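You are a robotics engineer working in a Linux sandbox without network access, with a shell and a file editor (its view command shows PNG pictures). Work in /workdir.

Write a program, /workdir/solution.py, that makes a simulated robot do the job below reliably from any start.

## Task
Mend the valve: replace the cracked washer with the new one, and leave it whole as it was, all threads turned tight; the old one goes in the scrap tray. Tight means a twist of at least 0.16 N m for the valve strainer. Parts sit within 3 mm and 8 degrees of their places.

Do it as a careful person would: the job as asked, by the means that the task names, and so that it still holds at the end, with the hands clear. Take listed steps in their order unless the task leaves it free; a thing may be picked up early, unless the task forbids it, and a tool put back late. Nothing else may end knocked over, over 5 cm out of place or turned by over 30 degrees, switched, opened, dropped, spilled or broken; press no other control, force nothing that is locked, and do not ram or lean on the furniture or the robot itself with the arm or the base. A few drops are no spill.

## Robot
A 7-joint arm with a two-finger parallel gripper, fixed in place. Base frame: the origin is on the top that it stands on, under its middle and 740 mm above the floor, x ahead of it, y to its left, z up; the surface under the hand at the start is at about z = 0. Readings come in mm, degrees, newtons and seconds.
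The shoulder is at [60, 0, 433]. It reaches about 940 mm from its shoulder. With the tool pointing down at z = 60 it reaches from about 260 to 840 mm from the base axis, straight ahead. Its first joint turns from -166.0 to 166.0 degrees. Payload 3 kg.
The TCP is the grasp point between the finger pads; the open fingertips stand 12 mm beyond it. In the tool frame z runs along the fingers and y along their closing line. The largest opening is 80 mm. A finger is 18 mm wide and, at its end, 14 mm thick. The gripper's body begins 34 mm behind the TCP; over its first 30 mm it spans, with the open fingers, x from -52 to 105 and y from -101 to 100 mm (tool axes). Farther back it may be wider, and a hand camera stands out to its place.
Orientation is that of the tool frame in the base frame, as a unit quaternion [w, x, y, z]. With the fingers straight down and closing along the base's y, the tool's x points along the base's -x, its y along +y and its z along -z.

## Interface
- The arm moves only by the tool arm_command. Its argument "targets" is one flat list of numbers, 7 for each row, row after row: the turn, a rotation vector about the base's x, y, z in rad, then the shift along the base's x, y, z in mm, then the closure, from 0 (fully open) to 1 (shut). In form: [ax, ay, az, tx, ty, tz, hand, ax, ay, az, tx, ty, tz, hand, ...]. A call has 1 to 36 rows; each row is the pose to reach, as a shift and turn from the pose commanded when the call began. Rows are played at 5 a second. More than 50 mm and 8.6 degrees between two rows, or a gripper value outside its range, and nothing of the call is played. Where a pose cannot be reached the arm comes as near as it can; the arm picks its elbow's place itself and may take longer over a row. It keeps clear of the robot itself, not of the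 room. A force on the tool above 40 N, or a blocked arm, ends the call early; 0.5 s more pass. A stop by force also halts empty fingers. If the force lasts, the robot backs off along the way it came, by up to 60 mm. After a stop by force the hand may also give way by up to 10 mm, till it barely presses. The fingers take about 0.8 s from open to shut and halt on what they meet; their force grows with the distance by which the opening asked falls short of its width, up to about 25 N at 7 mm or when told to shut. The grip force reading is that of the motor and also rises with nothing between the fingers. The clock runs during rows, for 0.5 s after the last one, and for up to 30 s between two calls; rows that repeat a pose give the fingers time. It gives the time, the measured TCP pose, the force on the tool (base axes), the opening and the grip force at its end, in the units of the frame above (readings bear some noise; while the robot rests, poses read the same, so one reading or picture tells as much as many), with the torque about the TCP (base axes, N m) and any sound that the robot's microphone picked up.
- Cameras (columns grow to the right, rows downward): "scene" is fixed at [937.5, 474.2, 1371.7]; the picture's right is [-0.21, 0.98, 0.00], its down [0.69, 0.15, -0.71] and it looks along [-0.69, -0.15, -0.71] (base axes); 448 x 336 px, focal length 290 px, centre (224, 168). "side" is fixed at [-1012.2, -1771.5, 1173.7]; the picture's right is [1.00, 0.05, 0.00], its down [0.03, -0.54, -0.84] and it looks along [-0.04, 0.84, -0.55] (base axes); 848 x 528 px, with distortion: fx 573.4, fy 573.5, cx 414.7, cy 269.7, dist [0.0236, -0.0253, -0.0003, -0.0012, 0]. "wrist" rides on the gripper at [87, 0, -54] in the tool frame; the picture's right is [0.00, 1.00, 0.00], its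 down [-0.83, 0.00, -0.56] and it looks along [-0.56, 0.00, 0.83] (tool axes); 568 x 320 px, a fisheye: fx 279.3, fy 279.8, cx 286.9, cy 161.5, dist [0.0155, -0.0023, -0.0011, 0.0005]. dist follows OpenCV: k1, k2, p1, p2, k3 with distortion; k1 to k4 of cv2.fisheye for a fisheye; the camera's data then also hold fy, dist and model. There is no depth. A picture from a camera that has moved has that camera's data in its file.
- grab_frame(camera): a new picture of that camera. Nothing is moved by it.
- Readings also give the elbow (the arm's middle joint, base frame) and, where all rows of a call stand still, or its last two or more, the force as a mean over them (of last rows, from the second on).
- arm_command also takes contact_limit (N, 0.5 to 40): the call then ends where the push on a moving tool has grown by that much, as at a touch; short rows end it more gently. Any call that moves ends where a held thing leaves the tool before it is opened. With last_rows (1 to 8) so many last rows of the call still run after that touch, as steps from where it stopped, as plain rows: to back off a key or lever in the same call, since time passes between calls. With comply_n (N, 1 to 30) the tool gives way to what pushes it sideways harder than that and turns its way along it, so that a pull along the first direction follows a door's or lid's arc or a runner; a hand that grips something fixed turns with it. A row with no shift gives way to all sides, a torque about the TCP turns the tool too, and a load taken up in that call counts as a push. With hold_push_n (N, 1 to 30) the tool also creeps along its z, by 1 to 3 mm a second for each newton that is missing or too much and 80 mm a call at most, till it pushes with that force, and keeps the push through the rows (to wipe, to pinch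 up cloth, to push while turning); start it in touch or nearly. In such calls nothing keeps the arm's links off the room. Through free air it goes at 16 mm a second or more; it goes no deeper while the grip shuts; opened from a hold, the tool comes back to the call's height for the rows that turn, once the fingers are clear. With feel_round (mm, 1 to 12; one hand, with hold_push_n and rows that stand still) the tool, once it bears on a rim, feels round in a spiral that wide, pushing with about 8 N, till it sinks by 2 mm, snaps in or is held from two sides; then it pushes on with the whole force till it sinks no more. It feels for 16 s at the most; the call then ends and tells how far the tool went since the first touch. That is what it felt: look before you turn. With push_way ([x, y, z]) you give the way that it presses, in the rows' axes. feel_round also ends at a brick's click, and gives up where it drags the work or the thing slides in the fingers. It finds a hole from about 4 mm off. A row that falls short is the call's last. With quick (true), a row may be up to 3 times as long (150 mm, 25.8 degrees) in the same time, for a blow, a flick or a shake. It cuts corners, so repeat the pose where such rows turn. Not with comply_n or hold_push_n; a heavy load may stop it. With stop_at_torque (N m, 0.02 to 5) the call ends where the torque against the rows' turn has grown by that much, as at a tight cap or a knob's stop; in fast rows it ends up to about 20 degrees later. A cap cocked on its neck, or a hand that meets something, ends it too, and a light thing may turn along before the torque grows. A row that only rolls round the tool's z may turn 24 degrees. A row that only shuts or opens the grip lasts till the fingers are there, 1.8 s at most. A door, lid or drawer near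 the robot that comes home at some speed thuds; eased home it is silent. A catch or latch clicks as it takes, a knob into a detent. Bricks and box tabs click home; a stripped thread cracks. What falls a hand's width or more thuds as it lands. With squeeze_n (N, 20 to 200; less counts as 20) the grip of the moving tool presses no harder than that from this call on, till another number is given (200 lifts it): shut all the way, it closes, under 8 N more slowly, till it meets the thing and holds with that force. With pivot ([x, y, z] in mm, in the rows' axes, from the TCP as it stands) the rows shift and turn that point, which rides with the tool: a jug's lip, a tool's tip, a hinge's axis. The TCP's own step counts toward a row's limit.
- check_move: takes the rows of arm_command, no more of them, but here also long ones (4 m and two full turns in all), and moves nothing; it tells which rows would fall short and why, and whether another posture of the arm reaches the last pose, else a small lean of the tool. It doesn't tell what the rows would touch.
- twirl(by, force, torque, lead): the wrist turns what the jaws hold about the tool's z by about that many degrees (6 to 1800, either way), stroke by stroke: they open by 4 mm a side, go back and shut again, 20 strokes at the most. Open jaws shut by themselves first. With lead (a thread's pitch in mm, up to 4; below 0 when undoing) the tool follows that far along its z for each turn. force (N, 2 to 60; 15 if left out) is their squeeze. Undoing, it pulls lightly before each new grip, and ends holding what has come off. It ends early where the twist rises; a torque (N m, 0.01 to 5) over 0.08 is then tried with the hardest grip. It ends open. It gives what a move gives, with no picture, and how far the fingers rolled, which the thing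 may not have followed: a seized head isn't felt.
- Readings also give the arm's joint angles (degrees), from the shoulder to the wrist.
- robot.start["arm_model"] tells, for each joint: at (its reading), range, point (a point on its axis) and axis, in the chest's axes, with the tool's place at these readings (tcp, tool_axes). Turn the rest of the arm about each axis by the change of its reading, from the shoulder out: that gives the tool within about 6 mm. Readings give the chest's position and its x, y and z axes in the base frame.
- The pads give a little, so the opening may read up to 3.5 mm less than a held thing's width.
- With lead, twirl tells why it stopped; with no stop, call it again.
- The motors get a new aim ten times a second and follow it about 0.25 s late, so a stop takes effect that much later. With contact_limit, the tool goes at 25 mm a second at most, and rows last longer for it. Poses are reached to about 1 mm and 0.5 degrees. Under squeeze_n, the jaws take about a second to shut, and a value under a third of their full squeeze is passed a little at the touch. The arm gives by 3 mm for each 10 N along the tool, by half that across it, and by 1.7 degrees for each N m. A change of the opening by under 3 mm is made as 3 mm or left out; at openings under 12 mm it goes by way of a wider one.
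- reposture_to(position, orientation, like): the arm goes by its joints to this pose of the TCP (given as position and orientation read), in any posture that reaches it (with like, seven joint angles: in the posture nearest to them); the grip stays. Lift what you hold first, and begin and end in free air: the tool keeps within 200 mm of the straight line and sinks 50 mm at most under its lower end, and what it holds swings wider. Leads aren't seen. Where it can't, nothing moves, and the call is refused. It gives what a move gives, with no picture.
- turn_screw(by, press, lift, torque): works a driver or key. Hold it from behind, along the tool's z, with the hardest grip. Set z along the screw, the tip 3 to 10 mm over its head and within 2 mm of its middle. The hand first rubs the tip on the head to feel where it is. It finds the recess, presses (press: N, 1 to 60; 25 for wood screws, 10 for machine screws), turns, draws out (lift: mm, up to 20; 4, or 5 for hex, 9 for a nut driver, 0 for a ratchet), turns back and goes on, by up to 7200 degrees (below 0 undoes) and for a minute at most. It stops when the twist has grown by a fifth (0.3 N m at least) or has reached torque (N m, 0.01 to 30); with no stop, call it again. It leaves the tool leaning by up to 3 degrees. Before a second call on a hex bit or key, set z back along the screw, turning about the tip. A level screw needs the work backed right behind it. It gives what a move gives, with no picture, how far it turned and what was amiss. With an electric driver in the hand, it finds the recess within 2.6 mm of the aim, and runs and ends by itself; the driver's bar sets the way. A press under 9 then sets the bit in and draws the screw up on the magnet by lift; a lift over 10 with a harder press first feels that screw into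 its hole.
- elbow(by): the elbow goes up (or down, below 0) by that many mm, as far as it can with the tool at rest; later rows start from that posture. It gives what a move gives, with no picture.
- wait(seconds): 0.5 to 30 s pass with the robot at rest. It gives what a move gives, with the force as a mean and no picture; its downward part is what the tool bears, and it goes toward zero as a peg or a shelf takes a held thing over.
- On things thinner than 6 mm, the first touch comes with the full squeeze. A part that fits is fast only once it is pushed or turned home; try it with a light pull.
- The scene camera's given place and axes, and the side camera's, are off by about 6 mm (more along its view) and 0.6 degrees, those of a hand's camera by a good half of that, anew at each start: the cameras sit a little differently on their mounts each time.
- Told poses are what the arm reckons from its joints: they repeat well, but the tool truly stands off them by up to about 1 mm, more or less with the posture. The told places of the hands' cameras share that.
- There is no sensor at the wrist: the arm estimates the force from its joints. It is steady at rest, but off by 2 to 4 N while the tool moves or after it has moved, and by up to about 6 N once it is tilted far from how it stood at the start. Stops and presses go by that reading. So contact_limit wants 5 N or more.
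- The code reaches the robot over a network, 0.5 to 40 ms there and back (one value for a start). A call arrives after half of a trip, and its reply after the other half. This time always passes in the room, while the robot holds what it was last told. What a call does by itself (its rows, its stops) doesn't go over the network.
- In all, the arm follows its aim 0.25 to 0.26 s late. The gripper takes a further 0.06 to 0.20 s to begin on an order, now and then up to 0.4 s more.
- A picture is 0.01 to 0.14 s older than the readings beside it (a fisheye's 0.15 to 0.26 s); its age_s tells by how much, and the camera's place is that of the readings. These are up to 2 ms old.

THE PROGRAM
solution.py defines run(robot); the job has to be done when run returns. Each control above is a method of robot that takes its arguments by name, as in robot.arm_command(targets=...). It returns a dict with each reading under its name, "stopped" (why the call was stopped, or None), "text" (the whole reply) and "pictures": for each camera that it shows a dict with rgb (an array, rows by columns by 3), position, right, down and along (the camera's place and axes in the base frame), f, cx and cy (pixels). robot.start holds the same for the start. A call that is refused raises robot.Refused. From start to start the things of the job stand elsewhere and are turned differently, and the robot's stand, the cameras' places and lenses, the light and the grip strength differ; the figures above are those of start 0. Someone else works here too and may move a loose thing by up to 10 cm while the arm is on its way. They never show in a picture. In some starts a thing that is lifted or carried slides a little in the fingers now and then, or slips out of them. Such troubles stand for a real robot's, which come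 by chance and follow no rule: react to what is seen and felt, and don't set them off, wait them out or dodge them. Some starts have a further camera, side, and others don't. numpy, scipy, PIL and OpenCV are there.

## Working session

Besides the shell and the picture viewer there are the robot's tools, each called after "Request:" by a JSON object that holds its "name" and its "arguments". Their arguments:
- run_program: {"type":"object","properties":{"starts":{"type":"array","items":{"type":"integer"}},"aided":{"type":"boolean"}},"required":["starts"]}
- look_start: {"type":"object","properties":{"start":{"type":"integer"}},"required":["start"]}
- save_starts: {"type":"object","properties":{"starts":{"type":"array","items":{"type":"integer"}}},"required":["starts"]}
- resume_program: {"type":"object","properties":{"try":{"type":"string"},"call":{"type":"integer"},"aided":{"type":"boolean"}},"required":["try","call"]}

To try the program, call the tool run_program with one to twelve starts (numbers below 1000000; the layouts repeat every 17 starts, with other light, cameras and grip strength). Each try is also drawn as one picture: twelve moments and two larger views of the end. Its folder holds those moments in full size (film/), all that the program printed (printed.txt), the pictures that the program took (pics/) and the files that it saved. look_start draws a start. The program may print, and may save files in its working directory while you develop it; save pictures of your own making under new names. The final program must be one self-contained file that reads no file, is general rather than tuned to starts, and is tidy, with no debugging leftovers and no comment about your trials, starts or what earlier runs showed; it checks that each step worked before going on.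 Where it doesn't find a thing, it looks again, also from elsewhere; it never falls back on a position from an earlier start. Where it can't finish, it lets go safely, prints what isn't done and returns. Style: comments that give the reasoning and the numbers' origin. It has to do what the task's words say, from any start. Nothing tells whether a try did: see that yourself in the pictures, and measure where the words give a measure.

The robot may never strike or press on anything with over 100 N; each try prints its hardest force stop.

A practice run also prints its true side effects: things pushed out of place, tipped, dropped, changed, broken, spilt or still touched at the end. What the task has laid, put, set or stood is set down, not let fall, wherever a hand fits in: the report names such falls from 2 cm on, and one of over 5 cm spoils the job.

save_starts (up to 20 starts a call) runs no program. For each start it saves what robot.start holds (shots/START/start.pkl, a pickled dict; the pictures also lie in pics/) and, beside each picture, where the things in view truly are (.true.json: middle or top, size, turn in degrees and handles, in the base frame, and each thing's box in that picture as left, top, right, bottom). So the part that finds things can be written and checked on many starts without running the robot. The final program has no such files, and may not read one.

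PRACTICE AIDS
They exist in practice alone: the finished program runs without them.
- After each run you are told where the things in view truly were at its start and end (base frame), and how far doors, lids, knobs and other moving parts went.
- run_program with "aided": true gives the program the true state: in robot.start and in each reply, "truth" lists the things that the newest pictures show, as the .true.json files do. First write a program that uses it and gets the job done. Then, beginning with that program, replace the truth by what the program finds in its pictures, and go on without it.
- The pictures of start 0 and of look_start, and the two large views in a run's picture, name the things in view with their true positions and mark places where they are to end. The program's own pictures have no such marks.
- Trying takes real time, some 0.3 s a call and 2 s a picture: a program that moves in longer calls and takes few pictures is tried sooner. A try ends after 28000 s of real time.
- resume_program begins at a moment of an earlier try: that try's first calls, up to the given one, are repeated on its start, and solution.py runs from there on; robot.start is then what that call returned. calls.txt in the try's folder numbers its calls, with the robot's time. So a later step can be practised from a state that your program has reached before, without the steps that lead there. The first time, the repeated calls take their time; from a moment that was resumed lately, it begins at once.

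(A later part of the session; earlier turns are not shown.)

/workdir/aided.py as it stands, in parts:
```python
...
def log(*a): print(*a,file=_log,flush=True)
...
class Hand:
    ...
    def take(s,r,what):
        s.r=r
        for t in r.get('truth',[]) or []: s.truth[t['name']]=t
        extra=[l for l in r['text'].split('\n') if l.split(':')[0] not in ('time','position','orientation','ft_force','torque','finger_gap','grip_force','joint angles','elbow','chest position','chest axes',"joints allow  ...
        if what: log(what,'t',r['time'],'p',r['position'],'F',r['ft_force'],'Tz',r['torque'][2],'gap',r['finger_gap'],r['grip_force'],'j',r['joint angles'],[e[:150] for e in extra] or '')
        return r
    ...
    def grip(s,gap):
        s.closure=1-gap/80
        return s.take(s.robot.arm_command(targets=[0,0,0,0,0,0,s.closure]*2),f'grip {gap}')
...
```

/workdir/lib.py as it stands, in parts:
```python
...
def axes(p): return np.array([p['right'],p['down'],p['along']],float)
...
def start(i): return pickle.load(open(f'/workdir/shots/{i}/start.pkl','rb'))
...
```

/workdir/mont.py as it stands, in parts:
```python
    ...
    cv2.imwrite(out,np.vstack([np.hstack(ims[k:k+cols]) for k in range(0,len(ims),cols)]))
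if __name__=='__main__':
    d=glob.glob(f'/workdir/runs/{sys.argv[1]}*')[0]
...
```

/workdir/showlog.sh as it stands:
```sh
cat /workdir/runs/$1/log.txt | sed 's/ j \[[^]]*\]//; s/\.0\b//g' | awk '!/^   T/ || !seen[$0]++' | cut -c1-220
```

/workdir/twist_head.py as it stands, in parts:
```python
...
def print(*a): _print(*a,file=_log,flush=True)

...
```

Request:
{"name": "run_program", "arguments": {"starts": [0,1,2,3,4,5,6,7], "aided": true}}

```text
start 0: the program ran to its end; ended at 422 s after 279 calls; force stops 0; side effects: none; picture: runs/010_start0/film.png
truly, at the start (base frame, mm): foot valve middle [176.0, 492.0, 63.0], turned 13.0 degrees; new washer middle [49.0, 372.0, 9.0], turned -35.0 degrees; valve strainer middle [176.0, 492.0, 95.0], turned 13.0 degrees; scrap tray inside top [292.0, 625.0, 4.0], turned 18.0 degrees; foot valve leaflet middle [12.0, 622.0, 133.0], turned 43.0 degrees; valve parts dish middle [49.0, 372.0, 5.0], turned 55.0 degrees; yellow fish t-shirt middle [-250.0, 352.0, 32.0], its own corners (two of the hem, then the upper outer ends) [[-232.0, 346.0, 21.0], [-242.0, 364.0, 1.0], [-306.0, 323.0, 1.0], [-193.0, 443.0, 8.0]], the middle of its top edge [-291.0, 399.0, 1.0], 19% lying open; scrap tray middle [292.0, 625.0, 13.0], turned 18.0 degrees
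truly, at the end (base frame, mm): foot valve middle [176.0, 492.0, 63.0], turned 13.0 degrees; valve strainer middle [176.0, 492.0, 95.0], turned 91.0 degrees; cracked washer middle [293.0, 625.0, 9.0], turned 13.0 degrees; scrap tray inside top [292.0, 626.0, 4.0], turned 18.0 degrees; foot valve leaflet middle [12.0, 622.0, 133.0], turned 43.0 degrees; scrap tray middle [292.0, 626.0, 13.0], turned 18.0 degrees; valve parts dish middle [49.0, 372.0, 5.0], turned 55.0 degrees
truly, parts that move: pink sewing box left lid wing turns from 90 (shut) to 0 (open) degrees: 0 at the start, 0 to 0 on the way, 0 at the end; pink sewing box lid turns from 90 (shut) to 0 (open) degrees: 0 at the start, 0 to 0 on the way, 0 at the end; pink sewing box right lid wing turns from 90 (shut) to 0 (open) degrees: 0 at the start, 0 to 0 on the way, 0 at the end; pink sewing box lid flap turns from 90 (shut) to 0 (open) degrees: 0 at the start, 0 to 0 on the way, 0 at the end
LOST new washer 200.1 [49.4, 372.1, 19.2]
  now [49.0, 372.0, 9.0] 0

start 1: the program ran to its end; ended at 253 s after 175 calls; force stops 0; side effects: none; picture: runs/010_start1/film.png
truly, at the start (base frame, mm): foot valve middle [435.0, -85.0, 63.0], turned -17.0 degrees; new washer middle [266.0, -7.0, 9.0], turned -131.0 degrees; valve strainer middle [435.0, -85.0, 95.0], turned -17.0 degrees; scrap tray inside top [508.0, -242.0, 4.0], turned -32.0 degrees; foot valve leaflet middle [596.0, 101.0, 133.0], turned -30.0 degrees; yellow fish t-shirt middle [282.0, 321.0, 32.0], its own corners (two of the hem, then the upper outer ends) [[275.0, 302.0, 21.0], [294.0, 313.0, 1.0], [252.0, 377.0, 1.0], [373.0, 264.0, 8.0]], the middle of its top edge [328.0, 362.0, 1.0], 19% lying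 open; valve parts dish middle [266.0, -7.0, 5.0], turned -41.0 degrees
truly, at the end (base frame, mm): foot valve middle [435.0, -85.0, 63.0], turned -17.0 degrees; new washer middle [266.0, -7.0, 9.0], turned -131.0 degrees; valve poppet middle [284.0, -158.0, 8.0], turned -21.0 degrees; valve spring middle [310.0, -120.0, 13.0], turned -21.0 degrees; valve strainer middle [364.0, -250.0, 37.0], turned 62.0 degrees; cracked washer middle [508.0, -242.0, 9.0], turned -18.0 degrees; scrap tray inside top [508.0, -242.0, 4.0], turned -32.0 degrees; valve parts dish middle [266.0, -7.0, 5.0], turned -41.0 degrees; foot valve leaflet middle [596.0, 101.0, 133.0], turned -30.0 degrees; yellow fish t-shirt middle [282.0, 321.0, 32.0], its own corners (two of the hem, then the upper outer ends) [[275.0, 302.0, 21.0], [294.0, 313.0, 1.0], [252.0, 377.0, 1.0], [373.0, 264.0, 8.0]], the middle of its top edge [328.0, 362.0, 1.0], 19% lying open; scrap tray middle [508.0, -242.0, 13.0], turned -32.0 degrees
LOST new washer 202.8 [266.6, -7.2, 38.8]
  now [266.0, -7.0, 9.0] 0
LOST new washer 222.3 [265.5, -6.5, 39.8]
  now [266.0, -7.0, 9.0] 0
LOST new washer 242.3 [266.2, -7.5, 41.2]
  now [266.0, -7.0, 9.0] 0
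STOP 3 losses

start 2: the program ran to its end; ended at 247 s after 175 calls; force stops 0; side effects: none; picture: runs/010_start2/film.png
truly, at the start (base frame, mm): foot valve middle [242.0, 483.0, 63.0], turned -106.0 degrees; new washer middle [142.0, 646.0, 9.0], turned 178.0 degrees; valve strainer middle [242.0, 483.0, 95.0], turned -106.0 degrees; scrap tray inside top [168.0, 320.0, 4.0], turned -83.0 degrees; yellow banana plug middle [500.0, 208.0, 45.0], turned -90.0 degrees; foot valve leaflet middle [437.0, 503.0, 133.0], turned -87.0 degrees; blue banana plug middle [500.0, 167.0, 45.0], turned -90.0 degrees; red banana plug middle [500.0, 126.0, 45.0], turned -90.0 degrees; black banana plug middle [500.0, 85.0, 45.0], turned -90.0 degrees; homework circuit board middle [560.0, 65.0, 62.0], turned -90.0 degrees; yellow test lead middle [397.0, 106.0, 13.0]; red banana plug middle [500.0, 44.0, 45.0], turned -90.0 degrees; red test lead middle [391.0, 85.0, 18.0]; blue test lead middle [397.0, 65.0, 14.0]
truly, at the end (base frame, mm): foot valve middle [242.0, 483.0, 63.0], turned -106.0 degrees; new washer middle [142.0, 646.0, 9.0], turned 177.0 degrees; valve poppet middle [134.0, 410.0, 8.0], turned -107.0 degrees; valve spring middle [110.0, 392.0, 13.0], turned -106.0 degrees; valve strainer middle [62.0, 501.0, 37.0], turned -150.0 degrees; cracked washer middle [171.0, 312.0, 9.0], turned -106.0 degrees; scrap tray inside top [171.0, 312.0, 4.0], turned -80.0 degrees; valve parts dish middle [142.0, 647.0, 5.0], turned -92.0 degrees; foot valve leaflet middle [437.0, 503.0, 133.0], turned -87.0 degrees; yellow fish t-shirt middle [376.0, 877.0, 32.0], its own corners (two of the hem, then the upper outer ends) [[359.0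, 869.0, 21.0], [379.0, 863.0, 1.0], [395.0, 938.0, 1.0], [400.0, 773.0, 8.0]], the middle of its top edge [439.0, 874.0, 1.0], 19% lying open; scrap tray middle [171.0, 312.0, 13.0], turned -80.0 degrees
truly, parts that move: pink sewing box lid turns from 90 (shut) to 0 (open) degrees: 0 at the start, 0 to 0 on the way, 0 at the end; pink sewing box left lid wing turns from 90 (shut) to 0 (open) degrees: 0 at the start, 0 to 0 on the way, 0 at the end; pink sewing box right lid wing turns from 90 (shut) to 0 (open) degrees: 0 at the start, 0 to 0 on the way, 0 at the end
LOST new washer 204.8 [142.2, 645.9, 19.0]
  now [142.0, 646.0, 9.0] 0
LOST new washer 221.6 [141.8, 646.2, 18.9]
  now [142.0, 646.0, 9.0] 0
LOST new washer 238.1 [141.9, 646.0, 19.2]
  now [142.0, 646.0, 9.0] 0
STOP 3 losses

start 3: the program ran to its end; ended at 487 s after 303 calls; force stops 0; side effects: none; picture: runs/010_start3/film.png
truly, at the start (base frame, mm): foot valve middle [453.0, 155.0, 63.0], turned -150.0 degrees; new washer middle [594.0, 257.0, 9.0], turned 134.0 degrees; valve strainer middle [453.0, 155.0, 95.0], turned -150.0 degrees; scrap tray inside top [351.0, -28.0, 4.0], turned -145.0 degrees; valve parts dish middle [594.0, 257.0, 5.0], turned -136.0 degrees
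truly, at the end (base frame, mm): foot valve middle [453.0, 155.0, 63.0], turned -150.0 degrees; new washer middle [591.0, 211.0, 13.0], turned 173.0 degrees; valve strainer middle [453.0, 155.0, 95.0], turned 169.0 degrees; cracked washer middle [352.0, -28.0, 9.0], turned -145.0 degrees; scrap tray inside top [351.0, -28.0, 4.0], turned -145.0 degrees; valve parts dish middle [546.0, 197.0, 18.0], turned -149.0 degrees; scrap tray middle [351.0, -28.0, 13.0], turned -145.0 degrees; foot valve leaflet middle [672.0, 4.0, 133.0], turned -139.0 degrees; yellow banana plug middle [501.0, -277.0, 45.0], turned -135.0 degrees
truly, parts that move: pink sewing box left lid wing turns from 90 (shut) to 0 (open) degrees: 0 at the start, 0 to 0 on the way, 0 at the end; pink sewing box lid turns from 90 (shut) to 0 (open) degrees: 0 at the start, 0 to 0 on the way, 0 at the end; pink sewing box right lid wing turns from 90 (shut) to 0 (open) degrees: 0 at the start, 0 to 0 on the way, 0 at the end; pink sewing box lid flap turns from 90 (shut) to 0 (open) degrees: 0 at the start, 0 to 0 on the way, 0 at the end
LOST new washer 203.5 [593.9, 256.5, 19.3]
  now [594.0, 257.0, 9.0] 0
MOVED new washer 216.4 [-48. -10.   0.]
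LOST new washer 224.8 [546.2, 246.4, 21.7]
  now [547.0, 247.0, 9.0] 0

start 4: the program ran to its end; ended at 422 s after 284 calls; force stops 0; side effects: none; picture: runs/010_start4/film.png
truly, at the start (base frame, mm): foot valve middle [481.0, 181.0, 63.0], turned -30.0 degrees; new washer middle [294.0, 235.0, 9.0], turned -112.0 degrees; valve strainer middle [481.0, 181.0, 95.0], turned -30.0 degrees; scrap tray inside top [650.0, 266.0, 4.0], turned -22.0 degrees; foot valve leaflet middle [472.0, 479.0, 133.0], turned 2.0 degrees; valve parts dish middle [294.0, 235.0, 5.0], turned -22.0 degrees; scrap tray middle [650.0, 266.0, 13.0], turned -22.0 degrees
truly, at the end (base frame, mm): foot valve middle [481.0, 181.0, 63.0], turned -31.0 degrees; new washer middle [481.0, 181.0, 80.0], turned -111.0 degrees; valve strainer middle [481.0, 181.0, 95.0], turned 63.0 degrees; cracked washer middle [650.0, 266.0, 9.0], turned -30.0 degrees; scrap tray inside top [651.0, 267.0, 4.0], turned -22.0 degrees; scrap tray middle [651.0, 267.0, 13.0], turned -22.0 degrees; valve parts dish middle [294.0, 235.0, 5.0], turned -22.0 degrees; foot valve leaflet middle [472.0, 479.0, 133.0], turned 2.0 degrees; pink sewing box left front ear middle [394.0, 99.0, -203.0], turned to -0.0 degrees (shut 90.0, open 0.0); pink sewing box left side middle [272.0, 99.0, -203.0], turned to 0.0 degrees (shut 90.0, open 0.0)
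truly, parts that move: pink sewing box left front ear turns from 90 (shut) to 0 (open) degrees: -0 at the start, -0 to -0 on the way, -0 at the end; pink sewing box left side turns from 90 (shut) to 0 (open) degrees: 0 at the start, 0 to 0 on the way, 0 at the end; pink sewing box left back ear turns from 90 (shut) to 0 (open) degrees: 0 at the start, 0 to 0 on the way, 0 at the end; pink sewing box left lid wing turns from 90 (shut) to 0 (open) degrees: 0 at the start, 0 to 0 on the way, 0 at the end
LOST valve poppet 158.8 [635.5, 139.9, 65.0]
  now [627.0, 139.0, 8.0] 0

start 5: the program ran to its end; ended at 243 s after 180 calls; force stops 0; side effects: none; picture: runs/010_start5/film.png
truly, at the start (base frame, mm): foot valve middle [481.0, 214.0, 63.0], turned 18.0 degrees; new washer middle [293.0, 200.0, 9.0], turned -113.0 degrees; valve strainer middle [481.0, 214.0, 95.0], turned 18.0 degrees; scrap tray inside top [647.0, 206.0, 4.0], turned -7.0 degrees
truly, at the end (base frame, mm): foot valve middle [481.0, 214.0, 63.0], turned 18.0 degrees; new washer middle [280.0, 227.0, 9.0], turned -104.0 degrees; valve poppet middle [605.0, 112.0, 8.0], turned 24.0 degrees; valve spring middle [564.0, 77.0, 13.0], turned 23.0 degrees; valve strainer middle [393.0, 56.0, 37.0], turned 105.0 degrees; cracked washer middle [647.0, 205.0, 9.0], turned 20.0 degrees; scrap tray inside top [647.0, 206.0, 4.0], turned -7.0 degrees; valve parts dish middle [293.0, 200.0, 5.0], turned -23.0 degrees; foot valve leaflet middle [472.0, 473.0, 133.0], turned -11.0 degrees; yellow fish t-shirt middle [72.0, 426.0, 32.0], its own corners (two of the hem, then the upper outer ends) [[81.0, 408.0, 21.0], [87.0, 429.0, 1.0], [12.0, 445.0, 1.0], [177.0,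 450.0, 8.0]], the middle of its top edge [76.0, 488.0, 1.0], 19% lying open; scrap tray middle [647.0, 206.0, 13.0], turned -7.0 degrees
truly, parts that move: pink sewing box inner wall turns from 90 (shut) to 0 (open) degrees: 0 at the start, 0 to 0 on the way, 0 at the end; pink sewing box wall top turns from 90 (shut) to 0 (open) degrees: -0 at the start, -0 to -0 on the way, -0 at the end; pink sewing box front wall turns from 90 (shut) to 0 (open) degrees: -0 at the start, -0 to -0 on the way, -0 at the end; pink sewing box left front ear turns from 90 (shut) to 0 (open) degrees: -0 at the start, -0 to -0 on the way, -0 at the end; pink sewing box left side turns from 90 (shut) to 0 (open) degrees: 0 at the start, 0 to 0 on the way, 0 at the end; pink sewing box left back ear turns from 90 (shut) to 0 (open) degrees: 0 at the start, 0 to 0 on the way, 0 at the end; pink sewing box back wall turns from 90 (shut) to 0 (open) degrees: -0 at the start, -0 to -0 on the way, -0 at the end; pink sewing box lid turns from 90 (shut) to 0 (open) degrees: 0 at the start, 0 to 0 on the way, 0 at the end
LOST new washer 196.7 [292.9, 199.7, 19.1]
  now [293.0, 200.0, 9.0] 0
MOVED new washer 209.3 [-12.  27.   0.]
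LOST new washer 217.4 [280.7, 226.8, 18.9]
  now [280.0, 227.0, 9.0] 0
LOST new washer 234.1 [279.9, 226.6, 19.1]
  now [280.0, 227.0, 9.0] 0
STOP 3 losses

start 6: the program ran to its end; ended at 391 s after 261 calls; force stops 0; side effects: none; picture: runs/010_start6/film.png
truly, at the start (base frame, mm): foot valve middle [499.0, -180.0, 63.0], turned -86.0 degrees; new washer middle [371.0, -41.0, 9.0], turned -149.0 degrees; valve strainer middle [499.0, -180.0, 95.0], turned -86.0 degrees; scrap tray inside top [596.0, -296.0, 4.0], turned -48.0 degrees; foot valve leaflet middle [656.0, -22.0, 133.0], turned -41.0 degrees; valve parts dish middle [371.0, -41.0, 5.0], turned -59.0 degrees; scrap tray middle [596.0, -296.0, 13.0], turned -48.0 degrees
truly, at the end (base frame, mm): foot valve middle [499.0, -180.0, 63.0], turned -88.0 degrees; new washer middle [498.0, -180.0, 80.0], turned -151.0 degrees; valve strainer middle [499.0, -180.0, 95.0], turned -2.0 degrees; cracked washer middle [595.0, -297.0, 9.0], turned -86.0 degrees; scrap tray inside top [596.0, -297.0, 4.0], turned -48.0 degrees; scrap tray middle [596.0, -297.0, 13.0], turned -48.0 degrees; foot valve leaflet middle [656.0, -22.0, 133.0], turned -41.0 degrees; valve parts dish middle [371.0, -41.0, 5.0], turned -59.0 degrees; yellow banana plug middle [913.0, -136.0, 45.0], turned -45.0 degrees

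start 7: the program ran to its end; ended at 251 s after 175 calls; force stops 0; side effects: none; picture: runs/010_start7/film.png
truly, at the start (base frame, mm): foot valve middle [167.0, -444.0, 63.0], turned -78.0 degrees; new washer middle [190.0, -241.0, 9.0], turned -176.0 degrees; valve strainer middle [167.0, -444.0, 95.0], turned -78.0 degrees; scrap tray inside top [190.0, -600.0, 4.0], turned -78.0 degrees; scrap tray middle [190.0, -600.0, 13.0], turned -78.0 degrees
truly, at the end (base frame, mm): foot valve middle [167.0, -444.0, 63.0], turned -78.0 degrees; new washer middle [190.0, -241.0, 9.0], turned -175.0 degrees; valve poppet middle [17.0, -499.0, 8.0], turned -76.0 degrees; valve spring middle [68.0, -529.0, 13.0], turned -77.0 degrees; valve strainer middle [11.0, -354.0, 37.0], turned 15.0 degrees; cracked washer middle [190.0, -601.0, 9.0], turned -76.0 degrees; scrap tray inside top [190.0, -600.0, 4.0], turned -78.0 degrees; valve parts dish middle [190.0, -241.0, 5.0], turned -86.0 degrees; foot valve leaflet middle [385.0, -368.0, 133.0], turned -89.0 degrees; yellow fish t-shirt middle [376.0, -23.0, 32.0], its own corners (two of the hem, then the upper outer ends) [[358.0, -31.0, 21.0], [379.0, -37.0, 1.0], [395.0, 38.0, 1.0], [400.0, -127.0, 8.0]], the middle of its top edge [438.0, -26.0, 1.0], 19% lying open; scrap tray middle [190.0, -600.0, 13.0], turned -78.0 degrees
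LOST new washer 204.7 [190.3, -241.6, 18.9]
  now [190.0, -241.0, 9.0] 0
LOST new washer 223.0 [190.0, -241.0, 19.0]
  now [190.0, -241.0, 9.0] 0
LOST new washer 241.2 [189.7, -241.3, 19.2]
  now [190.0, -241.0, 9.0] 0
STOP 3 losses
```

```bash
cd /workdir; for s in 0 1 2 3 4 5 6 7; do echo "S$s" $(grep -A12 '== new washer' runs/010_start$s/log.txt | grep -c 'xx') $(sed -n '/== new washer/,/== valve poppet/p' runs/010_start$s/log.txt | grep '^grip 0' | sed 's/.* gap \([0-9.]* [0-9.]*\).*/[\1]/') cracked $(sed -n '/== cracked/,/== new/p' runs/010_start$s/log.txt | grep '^grip 0' | sed 's/.* gap \([0-9.]* [0-9.]*\).*/[\1]/'); done; sed -n '/== new washer/,/LOST/p' runs/010_start1/log.txt | grep -v '^   T\|LOOK' | sed 's/ F \[[^]]*\] Tz [-0-9.]*//' | head -8 | cut -c1-250; for s in 0 4 6; do grep '^twirl\|^feel' runs/010_start$s/log.txt | sed 's/ j \[[^]]*\]//' | cut -c1-330; done; grep 'T valve strainer' runs/010_start6/log.txt | uniq | tail -4;  sed -n '/== valve poppet 0/,/LOST/p' runs/010_start4/log.txt | grep  'poppet \[\|^move' | sed 's/ F \[[^]]*\] Tz [-0-9.]*//; s/ j \[[^]]*\]//' | head -11 | tail -6 | cut -c1-170
```

```text
S0 0 [29.4 24.8] [29.7 25.3] cracked [31.9 24.9]
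S1 0 [0.0 21.2] [0.0 21.7] [0.0 19.3] cracked [31.8 26.8]
S2 0 [28.6 40.3] [28.6 40.0] [28.6 40.4] cracked [31.3 39.4]
S3 0 [28.3 39.5] [28.5 38.7] [31.5 39.1] cracked [31.5 39.3]
S4 0 [30.1 28.9] cracked [31.8 28.8]
S5 0 [29.2 27.3] [28.8 27.5] [28.8 28.0] cracked [31.3 27.9]
S6 0 [29.9 23.3] cracked [31.6 22.9]
S7 0 [29.4 34.0] [29.4 35.3] [29.2 35.2] cracked [31.1 34.6]
===== new washer 2
move [ 508. -242.  150.] 46 t 192.1 p [508.0, -242.0, 149.9] gap 52.8 0.1 j [-37.5, 24.9, 7.9, 134.2, -9.1, 21.3, -67.8] 
move [266.  -7. 150.] 46 t 195.5 p [265.6, -7.6, 150.0] gap 52.8 0.0 j [-22.3, 1.6, 19.7, 171.9, -1.6, 32.5, -46.7] 
move [266.  -7.  53.] 46 t 196.8 p [266.5, -7.9, 53.1] gap 52.8 0.0 j [5.2, 33.1, -13.5, 170.6, -27.5, -14.3, -26.4] 
grip 53 t 198.8 p [266.2, -7.7, 53.1] gap 52.8 0.0 j [5.4, 33.2, -13.6, 170.7, -27.3, -14.4, -26.4] 
move [266.  -7.  25.] 46 t 200.3 p [266.7, -7.2, 38.8] gap 52.8 0.1 j [1.8, 41.6, -4.1, 172.0, -5.1, -31.1, -42.7] ['out of reach, approached as far as the arm can: row 2 (row 2: joint 4, 6 at its end (1 is at the shoulder); short by 5.0 mm and 2.0 d
move [266.  -7.  19.] 46 t 201.3 p [266.6, -7.2, 38.8] gap 52.8 0.0 j [1.8, 41.6, -4.1, 172.0, -5.2, -31.0, -42.7] ['out of reach, approached as far as the arm can: row 2 (row 2: joint 4, 6 at its end (1 is at the shoulder); short by 6.0 mm and 2.0 d
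grip 0 t 202.8 p [266.6, -7.2, 38.8] gap 0.0 21.2 j [1.8, 41.6, -4.1, 172.0, -5.2, -31.1, -42.7] 
feel t 286.0 p [174.4, 494.3, 119.1] F [-0.3, 0.5, 1.1] Tz 0.14 gap 12.7 24.6 ['the tool went since the first touch: [-1.3, 1.7, 0.0]', 'stopped in row 3: it sank and bears again, or is held from two sides; the commanded pose is now the measured one']
twirl t 418.3 p [175.7, 492.4, 113.2] F [-1.0, 0.9, 0.0] Tz 0.12 gap 64.5 0.0 ['fingers rolled: 1.0', 'strokes: 2', 'stopped: the twist at the wrist rose to the torque asked for']
twirl t 417.8 p [480.8, 181.2, 113.0] F [-0.8, 0.9, 0.9] Tz -0.01 gap 65.2 0.0 ['fingers rolled: 1.0', 'strokes: 2', 'stopped: the twist at the wrist rose to the torque asked for']
twirl t 386.8 p [499.2, -179.7, 113.6] F [1.1, -0.6, -0.5] Tz 0.0 gap 64.6 0.0 ['fingers rolled: 2.0', 'strokes: 2', 'stopped: the twist at the wrist rose to the torque asked for']
   T valve strainer [322.0, -215.0, 62.0] -3.0 0
   T valve strainer [499.0, -180.0, 182.0] -3.0 0
   T valve strainer [499.0, -180.0, 101.0] -3.0 0
   T valve strainer [499.0, -180.0, 95.0] -2.0 0
   T valve poppet [481.0, 181.0, 93.0] -30.0 0
move [481.  181.  162.5] 95 t 154.9 p [480.7, 181.0, 162.8] gap 15.9 29.3 
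   T valve poppet [481.0, 181.0, 153.0] -29.0 0
move [635.5 139.5 162.5] 95 t 157.5 p [635.8, 139.3, 163.1] gap 15.9 29.0 
move [635.5 139.5  47.5] 95 t 158.8 p [635.5, 139.9, 65.0] gap 0.0 22.9 ['heard: thud', 'stopped in row 4: the held thing left the tool; the commanded pose is now the mea
move [627. 139. 260.] 95 t 168.3 p [627.4, 138.8, 259.8] gap 41.2 0.0 
```

```bash
cd /workdir
mkdir -p src; cat > src/a_vision.py <<'E'
import cv2
import numpy as np
from scipy.spatial.transform import Rotation

UP = np.array([0.0, 0.0, 1.0])


def heading(degrees):
    return np.array([np.cos(np.radians(degrees)), np.sin(np.radians(degrees)), 0.0])


def at(point, z):
    return np.array([point[0], point[1], z], float)


def unit(vectors):
    return vectors / (np.linalg.norm(vectors, axis=-1, keepdims=True) + 1e-12)


def frames(poses):
    """Rotation matrices of poses. A pose is [x, y, z, rotation vector]."""
    return Rotation.from_rotvec(np.array(poses)[..., 3:]).as_matrix()


def pose_at(point, yaw=0.0):
    return np.r_[point, np.radians(yaw) * UP]


def nudged(pose, change):
    """The pose shifted and turned (about its own origin) in the outer axes."""
    turn = Rotation.from_rotvec(change[3:]) * Rotation.from_rotvec(pose[3:])
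    return np.r_[pose[:3] + change[:3], turn.as_rotvec()]


class Shape:
    """Cylinders (radius, bottom, top) round the z axis, on an optional box (x, y, height)."""

    def __init__(self, cylinders=(), box=None):
        self.cylinders, self.box = list(cylinders), box

    def edges(self, eyes, spacing):
        """Points on the edges, their tangents and which of them each eye (n x 3) sees."""
        points, tangents = [], []

        def add(point, tangent):
            parts = np.broadcast_arrays(eyes[:, :1], *point, *tangent)
            points.append(np.stack(parts[1:4], -1))
            tangents.append(np.stack(parts[4:], -1))

        def spread(length):
            count = max(1, round(length / spacing))
            return (np.arange(count) + 0.5) / count

        bearing = np.arctan2(eyes[:, 1:2], eyes[:, :1])
        distance = np.hypot(eyes[:, 1:2], eyes[:, :1])
        for radius, bottom, top in self.cylinders:
            angle = bearing + 2 * np.pi * spread(max(2 * np.pi * radius, 8 * spacing))
            for z in {bottom, top}:
                add((radius * np.cos(angle), radius * np.sin(angle), z), (-np.sin(angle), np.cos(angle), 0))
            for side in (-1, 1) if top > bottom else ():
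                angle = bearing + side * np.arccos(radius / np.maximum(distance, radius))
                z = bottom + (top - bottom) * spread(top - bottom)
                add((radius * np.cos(angle), radius * np.sin(angle), z), (0, 0, 1))
        if self.box:
            # A box is dark all over, so only its outline shows: the foot of a side that
            # faces the eye, the top of one that doesn't. The rounded corners are left out.
            for x, y in ((1, 0), (-1, 0), (0, 1), (0, -1)):
                out, length = self.box[abs(y)] / 2, self.box[abs(x)] - 20
                along = length * (spread(length) - 0.5)
                z = np.where(eyes[:, :1] * x + eyes[:, 1:2] * y > out, 0, self.box[2])
                add((x * out + y * along, y * out + x * along, z), (y, x, 0))
        points, tangents = np.concatenate(points, 1), np.concatenate(tangents, 1)
        return points, tangents, ~self.hides(points, eyes[:, None])

    def hides(self, points, eyes, margin=-0.15):
        """Whether the cylinders, grown by the margin, lie between the points and the eyes."""
        ray = eyes - points
        rise = np.where(np.abs(ray[..., 2]) < 1e-6, 1e-6, ray[..., 2])
        nearest = -(points[..., :2] * ray[..., :2]).sum(-1) / ((ray[..., :2] ** 2).sum(-1) + 1e-9)
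        hidden = np.zeros(nearest.shape, bool)
        for radius, bottom, top in self.cylinders:
            if top > bottom:
                a, b = (bottom - margin - points[..., 2]) / rise, (top + margin - points[..., 2]) / rise
                enter, leave = np.maximum(np.minimum(a, b), 0), np.maximum(a, b)
                closest = points[..., :2] + np.clip(nearest, enter, leave)[..., None] * ray[..., :2]
                hidden |= (leave > enter) & ((closest ** 2).sum(-1) < (radius + margin) ** 2)
        return hidden


class View:
    """A picture of the wrist camera, with the hand's state when it was taken."""

    def __init__(self, picture, tcp, turn, gap, mount_error):
        self.picture, self.tcp, self.turn, self.gap = picture, tcp, turn, gap
        self.rgb = picture["rgb"].astype(np.float32)
        self.smooth = cv2.GaussianBlur(self.rgb, (0, 0), 0.8)
        gx, gy = (cv2.Sobel(self.smooth, cv2.CV_32F, *order, scale=1 / 8) for order in ((1, 0), (0, 1)))
        # Edge direction as a doubled angle, so that either contrast counts. Its length
        # nears 1 well above the grain, whatever the light.
        self.floor = 1.5 + 0.02 * self.smooth.mean(-1)
        energy = (gx * gx + gy * gy).sum(-1)
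        self.grain = np.dstack([(gx * gx - gy * gy).sum(-1), 2 * (gx * gy).sum(-1), energy])
        self.grain /= (energy + 3 * self.floor ** 2)[..., None]
        self.load = None
        self.mount(mount_error)

    def mount(self, error):
        """Corrects the told camera pose by a shift and a turn in the camera's own axes."""
        told = np.array([self.picture[key] for key in ("right", "down", "along")], float).T
        self.eye = self.picture["position"] + told @ error[:3]
        self.axes = told @ frames(error)

    def project(self, points):
        """Pixels of base-frame points, by OpenCV's fisheye model."""
        lens, local = self.picture, (points - self.eye) @ self.axes
        off_axis = np.hypot(local[..., 0], local[..., 1]) + 1e-9
        angle = np.arctan2(off_axis, local[..., 2])
        bent = angle * np.polyval([*lens["dist"][::-1], 1], angle * angle)
        return local[..., :2] * (bent / off_axis)[..., None] * (lens["f"], lens["fy"]) + (lens["cx"], lens["cy"])

    def rays(self, pixels):
        lens = self.picture
        matrix = np.array([[lens["f"], 0, lens["cx"]], [0, lens["fy"], lens["cy"]], [0, 0, 1]])
        flat = cv2.fisheye.undistortPoints(np.array(pixels, float)[None], matrix, np.array(lens["dist"], float))[0]
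        return unit(np.c_[flat, np.ones(len(flat))] @ self.axes.T)

    def shows(self, points, pixels):
        """Whether points are in the picture and behind neither a finger nor the held part."""
        height, width = self.rgb.shape[:2]
        seen = (np.abs(pixels - (width / 2, height / 2)) < (width / 2 - 12, height / 2 - 3)).all(-1)
        local, eye = (points - self.tcp) @ self.turn, (self.eye - self.tcp) @ self.turn
        for face in (9, -9):
            share = (eye[0] - face) / np.maximum(eye[0] - local[..., 0], 1e-6)
            y = np.abs(eye[1] + share * (local[..., 1] - eye[1])) - self.gap / 2
            z = eye[2] + share * (local[..., 2] - eye[2])
            seen &= ~((share < 1) & (z < 13) & (y > -0.5) & (y < 16 + np.maximum(-z - 4, 0)))
        if self.load:
            shape, pose = self.load
            seen &= ~shape.hides((points - pose[:3]) @ frames(pose), (self.eye - pose[:3]) @ frames(pose), 2)
        return seen

    def outline(self, shape, poses, spacing):
        """For n poses: the shape's edge points, their pixels, normals there and visibility."""
        turns, origins = frames(poses), poses[:, None, :3]
        local, tangents, seen = shape.edges(((self.eye - origins) @ turns)[:, 0], spacing)
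        points = origins + local @ turns.transpose(0, 2, 1)
        pixels = self.project(points)
        along = unit(self.project(points + 0.1 * tangents @ turns.transpose(0, 2, 1)) - pixels)
        return local, pixels, along[..., ::-1] * (1, -1), seen & self.shows(points, pixels)


def sample(image, pixels):
    """Bilinear values of an image at n x m pixels."""
    pixels = pixels.astype(np.float32)
    return cv2.remap(image, pixels[..., 0], pixels[..., 1], cv2.INTER_LINEAR, borderMode=cv2.BORDER_REPLICATE)


def match(view, shape, poses, spacing, blur=0.0):
    """How well the picture's edges run along the shape's, 0 for chance to 1, for n poses."""
    grain = cv2.GaussianBlur(view.grain, (0, 0), blur) if blur else view.grain
    scores = []
    for first in range(0, len(poses), 2000):
        _, pixels, normals, seen = view.outline(shape, poses[first:first + 2000], spacing)
        found, (x, y) = sample(grain, pixels), np.moveaxis(normals, -1, 0)
        agreement = found[..., 0] * (x * x - y * y) + found[..., 1] * 2 * x * y
        # A shape that is mostly hidden must not win by the few points left.
        scores.append((agreement * seen).sum(1) / np.maximum(seen.sum(1), 0.35 * seen.shape[1]))
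    return np.concatenate(scores)


def edge_pixels(view, pixels, normals, window):
    """The strongest near edge along each normal, to a fraction of a pixel, and its weight."""
    steps = np.arange(-window - 1, window + 1.01, 0.5)
    profile = sample(view.smooth, pixels[:, None] + steps[:, None] * normals[:, None])
    slope = np.linalg.norm(profile[:, 2:] - profile[:, :-2], axis=-1)
    before, here, after, steps = slope[:, :-2], slope[:, 1:-1], slope[:, 2:], steps[2:-2]
    clear = here ** 2 / (here ** 2 + 12 * sample(view.floor, pixels[:, None]) ** 2)
    clear *= (here >= before) & (here > after)
    best = (np.arange(len(pixels)), np.argmax(clear * here ** 0.5 * np.exp(-(steps / window) ** 2), 1))
    bend = np.maximum(2 * here[best] - before[best] - after[best], 1e-6)
    offset = steps[best[1]] + np.clip(0.25 * (after[best] - before[best]) / bend, -0.25, 0.25)
    return pixels + offset[:, None] * normals, clear[best]


def edge_misses(view, shape, pose, spacing, window):
    """Pairs the shape's edges with the picture's; gives the weighted misses as a function of pose."""
    local, pixels, normals, seen = (part[0] for part in view.outline(shape, pose[None], spacing))
    if not seen.any():
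        return lambda pose: np.zeros(0)
    local, pixels, normals = local[seen], pixels[seen], normals[seen]
    found, weight = edge_pixels(view, pixels, normals, window)
    weight = np.sqrt(weight) / (1 + ((found - pixels) ** 2).sum(1) / (0.5 * window) ** 2)
    return lambda pose: weight * ((view.project(pose[:3] + local @ frames(pose).T) - found) * normals).sum(1)


def improve(misses, values, spreads):
    """One Gauss-Newton step on the misses, each value held to 0 by its spread (0: fixed)."""
    now, free = misses(values), np.flatnonzero(spreads)
    slopes = np.array([(misses(values + 1e-3 * np.diag(spreads)[i]) - now) / 1e-3 for i in free]).T
    step = np.linalg.solve(slopes.T @ slopes + np.eye(len(free)), slopes.T @ now + values[free] / spreads[free])
    values = values.copy()
    values[free] -= step * spreads[free]
    return values


def refine(views, shape, pose, spreads, spacing, windows=(5, 4, 3, 2, 1.5, 1.5)):
    change = np.zeros(6)
    for window in windows:
        parts = [edge_misses(view, shape, nudged(pose, change), spacing, window) for view in views]
        change = improve(lambda c: np.concatenate([part(nudged(pose, c)) for part in parts]), change, np.array(spreads, float))
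    return nudged(pose, change)
E
cat > dev.py <<'E'
import pickle,glob,numpy as np,cv2,time
for f in sorted(glob.glob('/workdir/src/[ab]_*.py')): exec(open(f).read())
np.set_printoptions(precision=2,suppress=True,linewidth=170)
_s=pickle.load(open('/workdir/shots/0/start.pkl','rb')); _p=_s['pictures']['wrist']
_R=Rotation.from_quat(np.roll(_s['orientation'],-1)).as_matrix()
_A=np.array([_p[k] for k in('right','down','along')]).T
TOOL_IN_CAM=_A.T@_R; TCP_IN_CAM=_A.T@(np.array(_s['position'])-_p['position'])
def looks(run): return [pickle.load(open(f,'rb')) for f in sorted(glob.glob(f'/workdir/runs/{run}/look_*.pkl'))]
def view_of(l,err=np.zeros(6)):
    p=l['pic']; A=np.array([p[k] for k in('right','down','along')]).T
    return View(p,p['position']+A@TCP_IN_CAM,A@TOOL_IN_CAM,l['read']['finger_gap'],err)
def tpose(l,name,z=None):
    t=l['truth'][name]; return pose_at(at(t.get('centre',t.get('top')),t['foot_top_z'][0] if z is None else z),t['yaw'])
def draw(v,items,scale=3,crop=None,size=None,spacing=2,gamma=.7):
    im=(255*(v.rgb[:,:,::-1]/255)**gamma).astype(np.uint8); pts=[]
    for sh,po in items:
        _,px,_,seen=v.outline(sh,po[None],spacing); pts.append(px[0][seen[0]])
    pts=np.concatenate(pts) if pts else np.zeros((0,2))
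    if size:
        c=(pts.min(0)+pts.max(0))/2 if len(pts) else np.array([284,160]); crop=(int(c[0]-size[0]/2),int(c[1]-size[1]/2),*size)
    x,y,w,h=crop or (0,0,568,320)
    im=cv2.warpAffine(im,np.array([[scale,0,-x*scale],[0,scale,-y*scale]],float),(int(w*scale),int(h*scale)),flags=cv2.INTER_CUBIC)
    for q in pts: cv2.circle(im,tuple(int(round(k*16)) for k in (q-(x,y))*scale),14,(0,255,0),-1,cv2.LINE_AA,4)
    return im
def grid(ims,cols,out='/workdir/v/m.png'):
    ims=list(ims)
    while len(ims)%cols: ims.append(ims[0]*0)
    cv2.imwrite(out,np.vstack([np.hstack(ims[k:k+cols]) for k in range(0,len(ims),cols)]))
E
cat > t1.py <<'E'
from dev import *
STR=Shape([(26,58,131)],(120,100,14))
ims=[]; errs={}
for s in range(8):
    L=looks(f'010_start{s}'); ls=[l for l in L[:8] if l['tag'] in('over','cal0','cal1','pre valve strainer')]
    vs=[view_of(l) for l in ls]; p0=tpose(ls[0],'foot valve')
    x=np.zeros(12); sp=np.array([5,5,0,0,0,.1, 2,2,2,.006,.006,.006])
    for w in (10,8,6,4,3,2,2,1.5,1.5):
        parts=[edge_misses(v,STR,nudged(p0,x[:6]),3,w) for v in vs]
        def f(x):
            for v in vs: v.mount(x[6:])
            return np.concatenate([p(nudged(p0,x[:6])) for p in parts])
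        x=improve(f,x,sp); r=f(x)
    print(s,x[:2],x[6:9],np.degrees(x[9:]),r.std().round(3),[match(v,STR,nudged(p0,x[:6])[None],3)[0].round(2).item() for v in vs]); errs[s]=x
    if s in(4,):
        ims.append(draw(vs[-1],[(STR,nudged(p0,x[:6]))],3,(165,0,250,300),spacing=4))
        l=[l for l in L if l['tag']=='lifted cracked washer'][0]
        ims.append(draw(view_of(l,x[6:]),[(Shape([(26,46,58),(23,58,68),(16.5,72,76),(3,76,125)],(120,100,14)),nudged(p0,x[:6]))],4,(195,60,190,225),spacing=3))
pickle.dump(errs,open('errs.pkl','wb'))
cv2.imwrite('v/m.png',np.hstack(ims))
E
python3 t1.py
```

```text
0 [-0.06 -0.14] [ 1.24  0.85 -3.17] [ 0.08  0.08 -0.25] 0.216 [0.66, 0.62, 0.56, 0.51]
1 [ 0.17 -0.97] [ 0.29  0.66 -3.85] [ 0.25 -0.22  0.63] 0.212 [0.62, 0.61, 0.56, 0.54]
2 [-0.01  0.78] [0.03 1.32 0.86] [ 0.31  0.08 -0.27] 0.204 [0.7, 0.67, 0.48, 0.55]
3 [0.06 0.47] [-1.78 -1.6   1.3 ] [-0.45  0.41 -0.3 ] 0.213 [0.68, 0.63, 0.55, 0.56]
4 [-1.15 -0.14] [ 1.21 -0.97  5.82] [-0.36  0.09 -0.06] 0.212 [0.57, 0.58, 0.62, 0.56]
5 [ 0.22 -0.15] [ 0.21 -1.36  4.83] [-0.53  0.25 -0.12] 0.185 [0.66, 0.64, 0.5, 0.58]
6 [-1.52  1.37] [ 1.8  -0.58  7.  ] [-0.14  0.75 -0.02] 0.215 [0.63, 0.62, 0.58, 0.42]
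7 [-0.77  1.15] [-1.36 -1.15  1.61] [-0.4   0.59 -0.3 ] 0.216 [0.7, 0.62, 0.67, 0.53]
```

View /workdir/v/m.png

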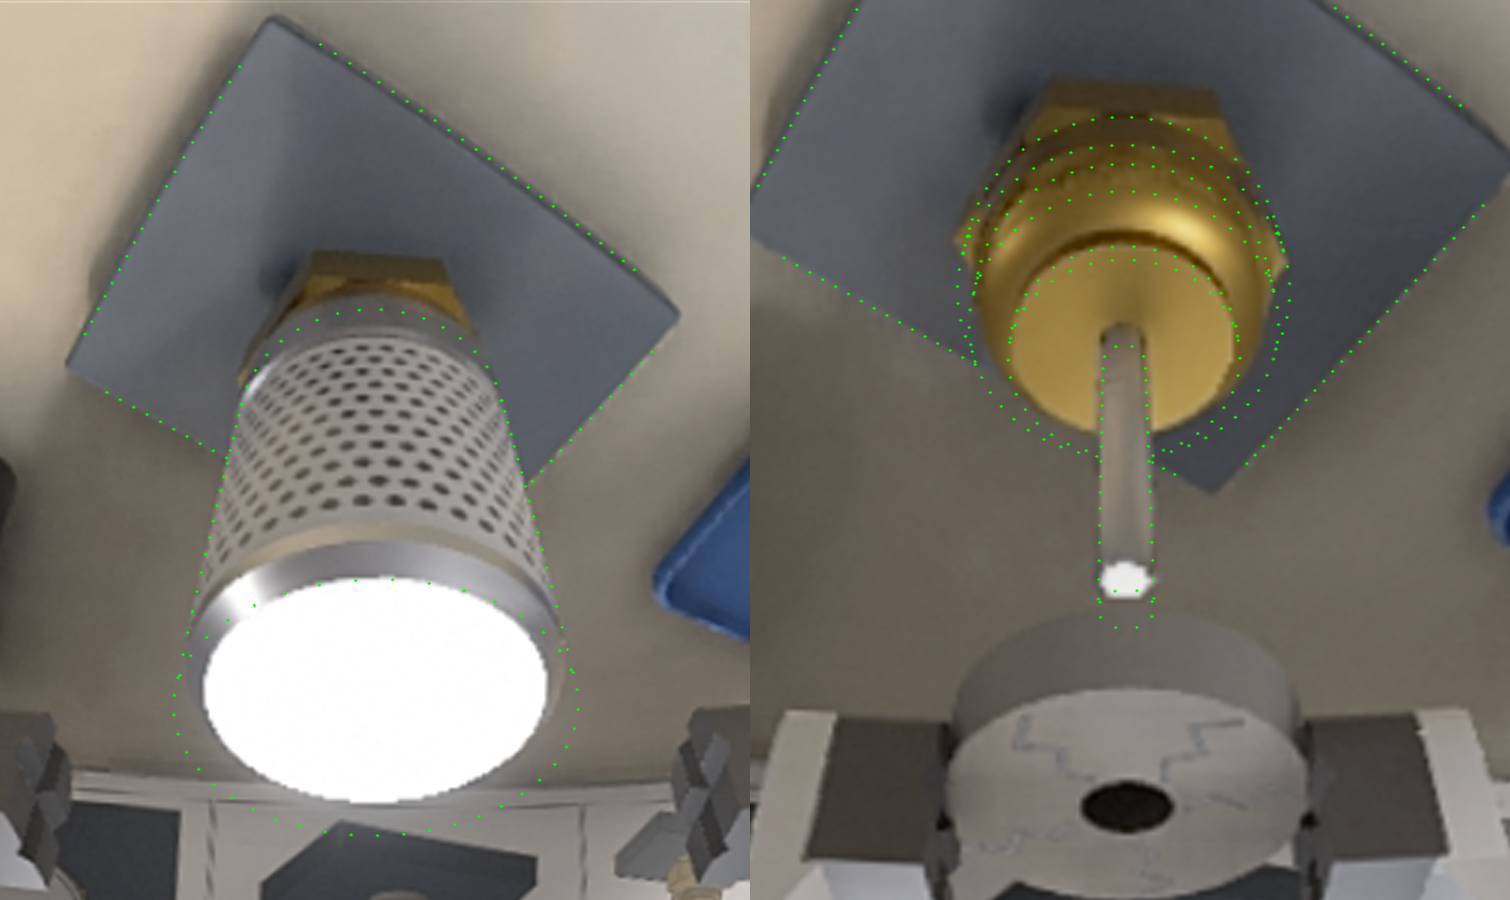

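```bash
cd /workdir; cat > t2.py <<'E'
from dev import *
import sys
def cal(L,S,x=None,wins=(10,8,6,4,3,2,2,1.5,1.5)):
    ls=[]; seen=set()
    for l in L:
        if l['tag'] in S and l['tag'] not in seen: ls.append(l); seen.add(l['tag'])
    vs=[view_of(l) for l in ls]; p0=tpose(ls[0],'foot valve')
    x=np.zeros(12) if x is None else x; sp=np.array([5,5,0,0,0,.1, 2,2,2,.006,.006,.006])
    for v in vs: v.mount(x[6:])
    for w in wins:
        parts=[edge_misses(v,S[l['tag']],nudged(p0,x[:6]),3,w) for v,l in zip(vs,ls)]
        def f(x):
            for v in vs: v.mount(x[6:])
            return np.concatenate([p(nudged(p0,x[:6])) for p in parts])*3
        x=improve(f,x,sp); r=f(x)
    return x,r.std()/3,np.mean([match(v,S[l['tag']],nudged(p0,x[:6])[None],3)[0] for v,l in zip(vs,ls)])
def shapes(r=23,h=14,d=0):
    B=(120+d,100+d,h)
    STR=Shape([(26,58,128),(r,131,131)],B)
    S={k:STR for k in('over','cal0','cal1','pre valve strainer')}
    S['pre valve poppet']=Shape([(16.5,76,85),(17.5,85,89),(8,89,101),(3,101,125)],B)
    S['pre cracked washer']=Shape([(16.5,76,85),(3,85,125)],B)
    return S
if __name__=='__main__':
    LL=[looks(f'010_start{s}')[:30] for s in range(8)]
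    X=[cal(L,shapes())[0] for L in LL]
    for kw in [dict(h=h) for h in (10,11,12,13,14,15,16)]+[dict(r=r) for r in (22,22.5,23.5)]:
        o=[cal(L,shapes(**kw),x,(4,3,2,2,1.5)) for L,x in zip(LL[:4],X)]
        print(kw,np.mean([a[1] for a in o]).round(3),np.mean([a[2] for a in o]).round(3))
    for x in X: print(x[:2],x[6:9],np.degrees(x[9:]))
    pickle.dump(X,open('errs.pkl','wb'))
E
time python3 t2.py
```

```text
{'h': 10} 0.214 0.588
{'h': 11} 0.216 0.596
{'h': 12} 0.216 0.61
{'h': 13} 0.219 0.628
{'h': 14} 0.224 0.648
{'h': 15} 0.228 0.668
{'h': 16} 0.23 0.691
{'r': 22} 0.229 0.673
{'r': 22.5} 0.228 0.666
{'r': 23.5} 0.221 0.634
[0.5  0.03] [ 1.26 -0.65 -4.25] [-0.28 -0.04  0.29]
[ 0.47 -1.09] [ 0.19  0.2  -4.24] [ 0.13 -0.24  0.93]
[0.04 0.78] [0.03 0.97 1.52] [ 0.33  0.09 -0.78]
[-0.01  0.48] [-1.57  2.65 -0.8 ] [ 0.17  0.35 -0.93]
[-0.29  0.11] [0.78 1.35 2.59] [-0.48 -0.02 -0.32]
[-0.35 -0.34] [0.65 1.89 1.56] [-0.16  0.26 -0.99]
[-1.14  1.33] [3.51 2.03 6.09] [ 0.2   0.47 -1.15]
[-0.7   0.99] [-1.39  1.5   2.1 ] [ 0.07  0.59 -0.28]
real	0m9.654s
user	0m8.607s
sys	0m1.199s
```

```bash
cd /workdir; cat > t3.py <<'E'
from t2 import *
LL=[looks(f'010_start{s}')[:30] for s in range(8)]
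for kw in [dict(h=h,r=r) for h in (17,18,19,20,21,22) for r in (22,22.5)]:
    o=[cal(L,shapes(**kw)) for L in LL]
    print(kw,np.mean([a[1] for a in o]).round(3),np.mean([a[2] for a in o]).round(3),np.mean([a[0][6:9] for a in o],0),np.degrees(np.mean([a[0][9:] for a in o],0)),np.std([a[0][:2] for a in o]).round(2))
E
time python3 t3.py
```

```text
{'h': 17, 'r': 22} 0.23 0.728 [0.29 1.85 0.76] [ 0.07  0.19 -0.21] 0.49
{'h': 17, 'r': 22.5} 0.232 0.726 [0.28 1.52 0.28] [-0.03  0.2  -0.26] 0.5
{'h': 18, 'r': 22} 0.226 0.738 [0.2  1.73 0.36] [-0.02  0.2  -0.14] 0.44
{'h': 18, 'r': 22.5} 0.23 0.736 [ 0.26  1.38 -0.04] [-0.12  0.19 -0.17] 0.44
{'h': 19, 'r': 22} 0.23 0.74 [ 0.18  1.59 -0.32] [-0.13  0.2  -0.12] 0.4
{'h': 19, 'r': 22.5} 0.233 0.74 [ 0.23  1.16 -0.55] [-0.25  0.19 -0.14] 0.39
{'h': 20, 'r': 22} 0.234 0.73 [ 0.2   1.47 -0.9 ] [-0.22  0.2  -0.08] 0.36
{'h': 20, 'r': 22.5} 0.239 0.735 [ 0.26  0.97 -1.07] [-0.36  0.18 -0.1 ] 0.35
{'h': 21, 'r': 22} 0.234 0.714 [ 0.17  1.42 -1.1 ] [-0.26  0.21 -0.01] 0.35
{'h': 21, 'r': 22.5} 0.24 0.724 [ 0.24  0.91 -1.27] [-0.4   0.18 -0.04] 0.32
{'h': 22, 'r': 22} 0.231 0.693 [ 0.12  1.4  -1.1 ] [-0.26  0.22  0.06] 0.34
{'h': 22, 'r': 22.5} 0.235 0.702 [ 0.18  0.91 -1.24] [-0.4   0.2   0.03] 0.28
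real	0m21.681s
user	0m19.868s
sys	0m2.000s
```

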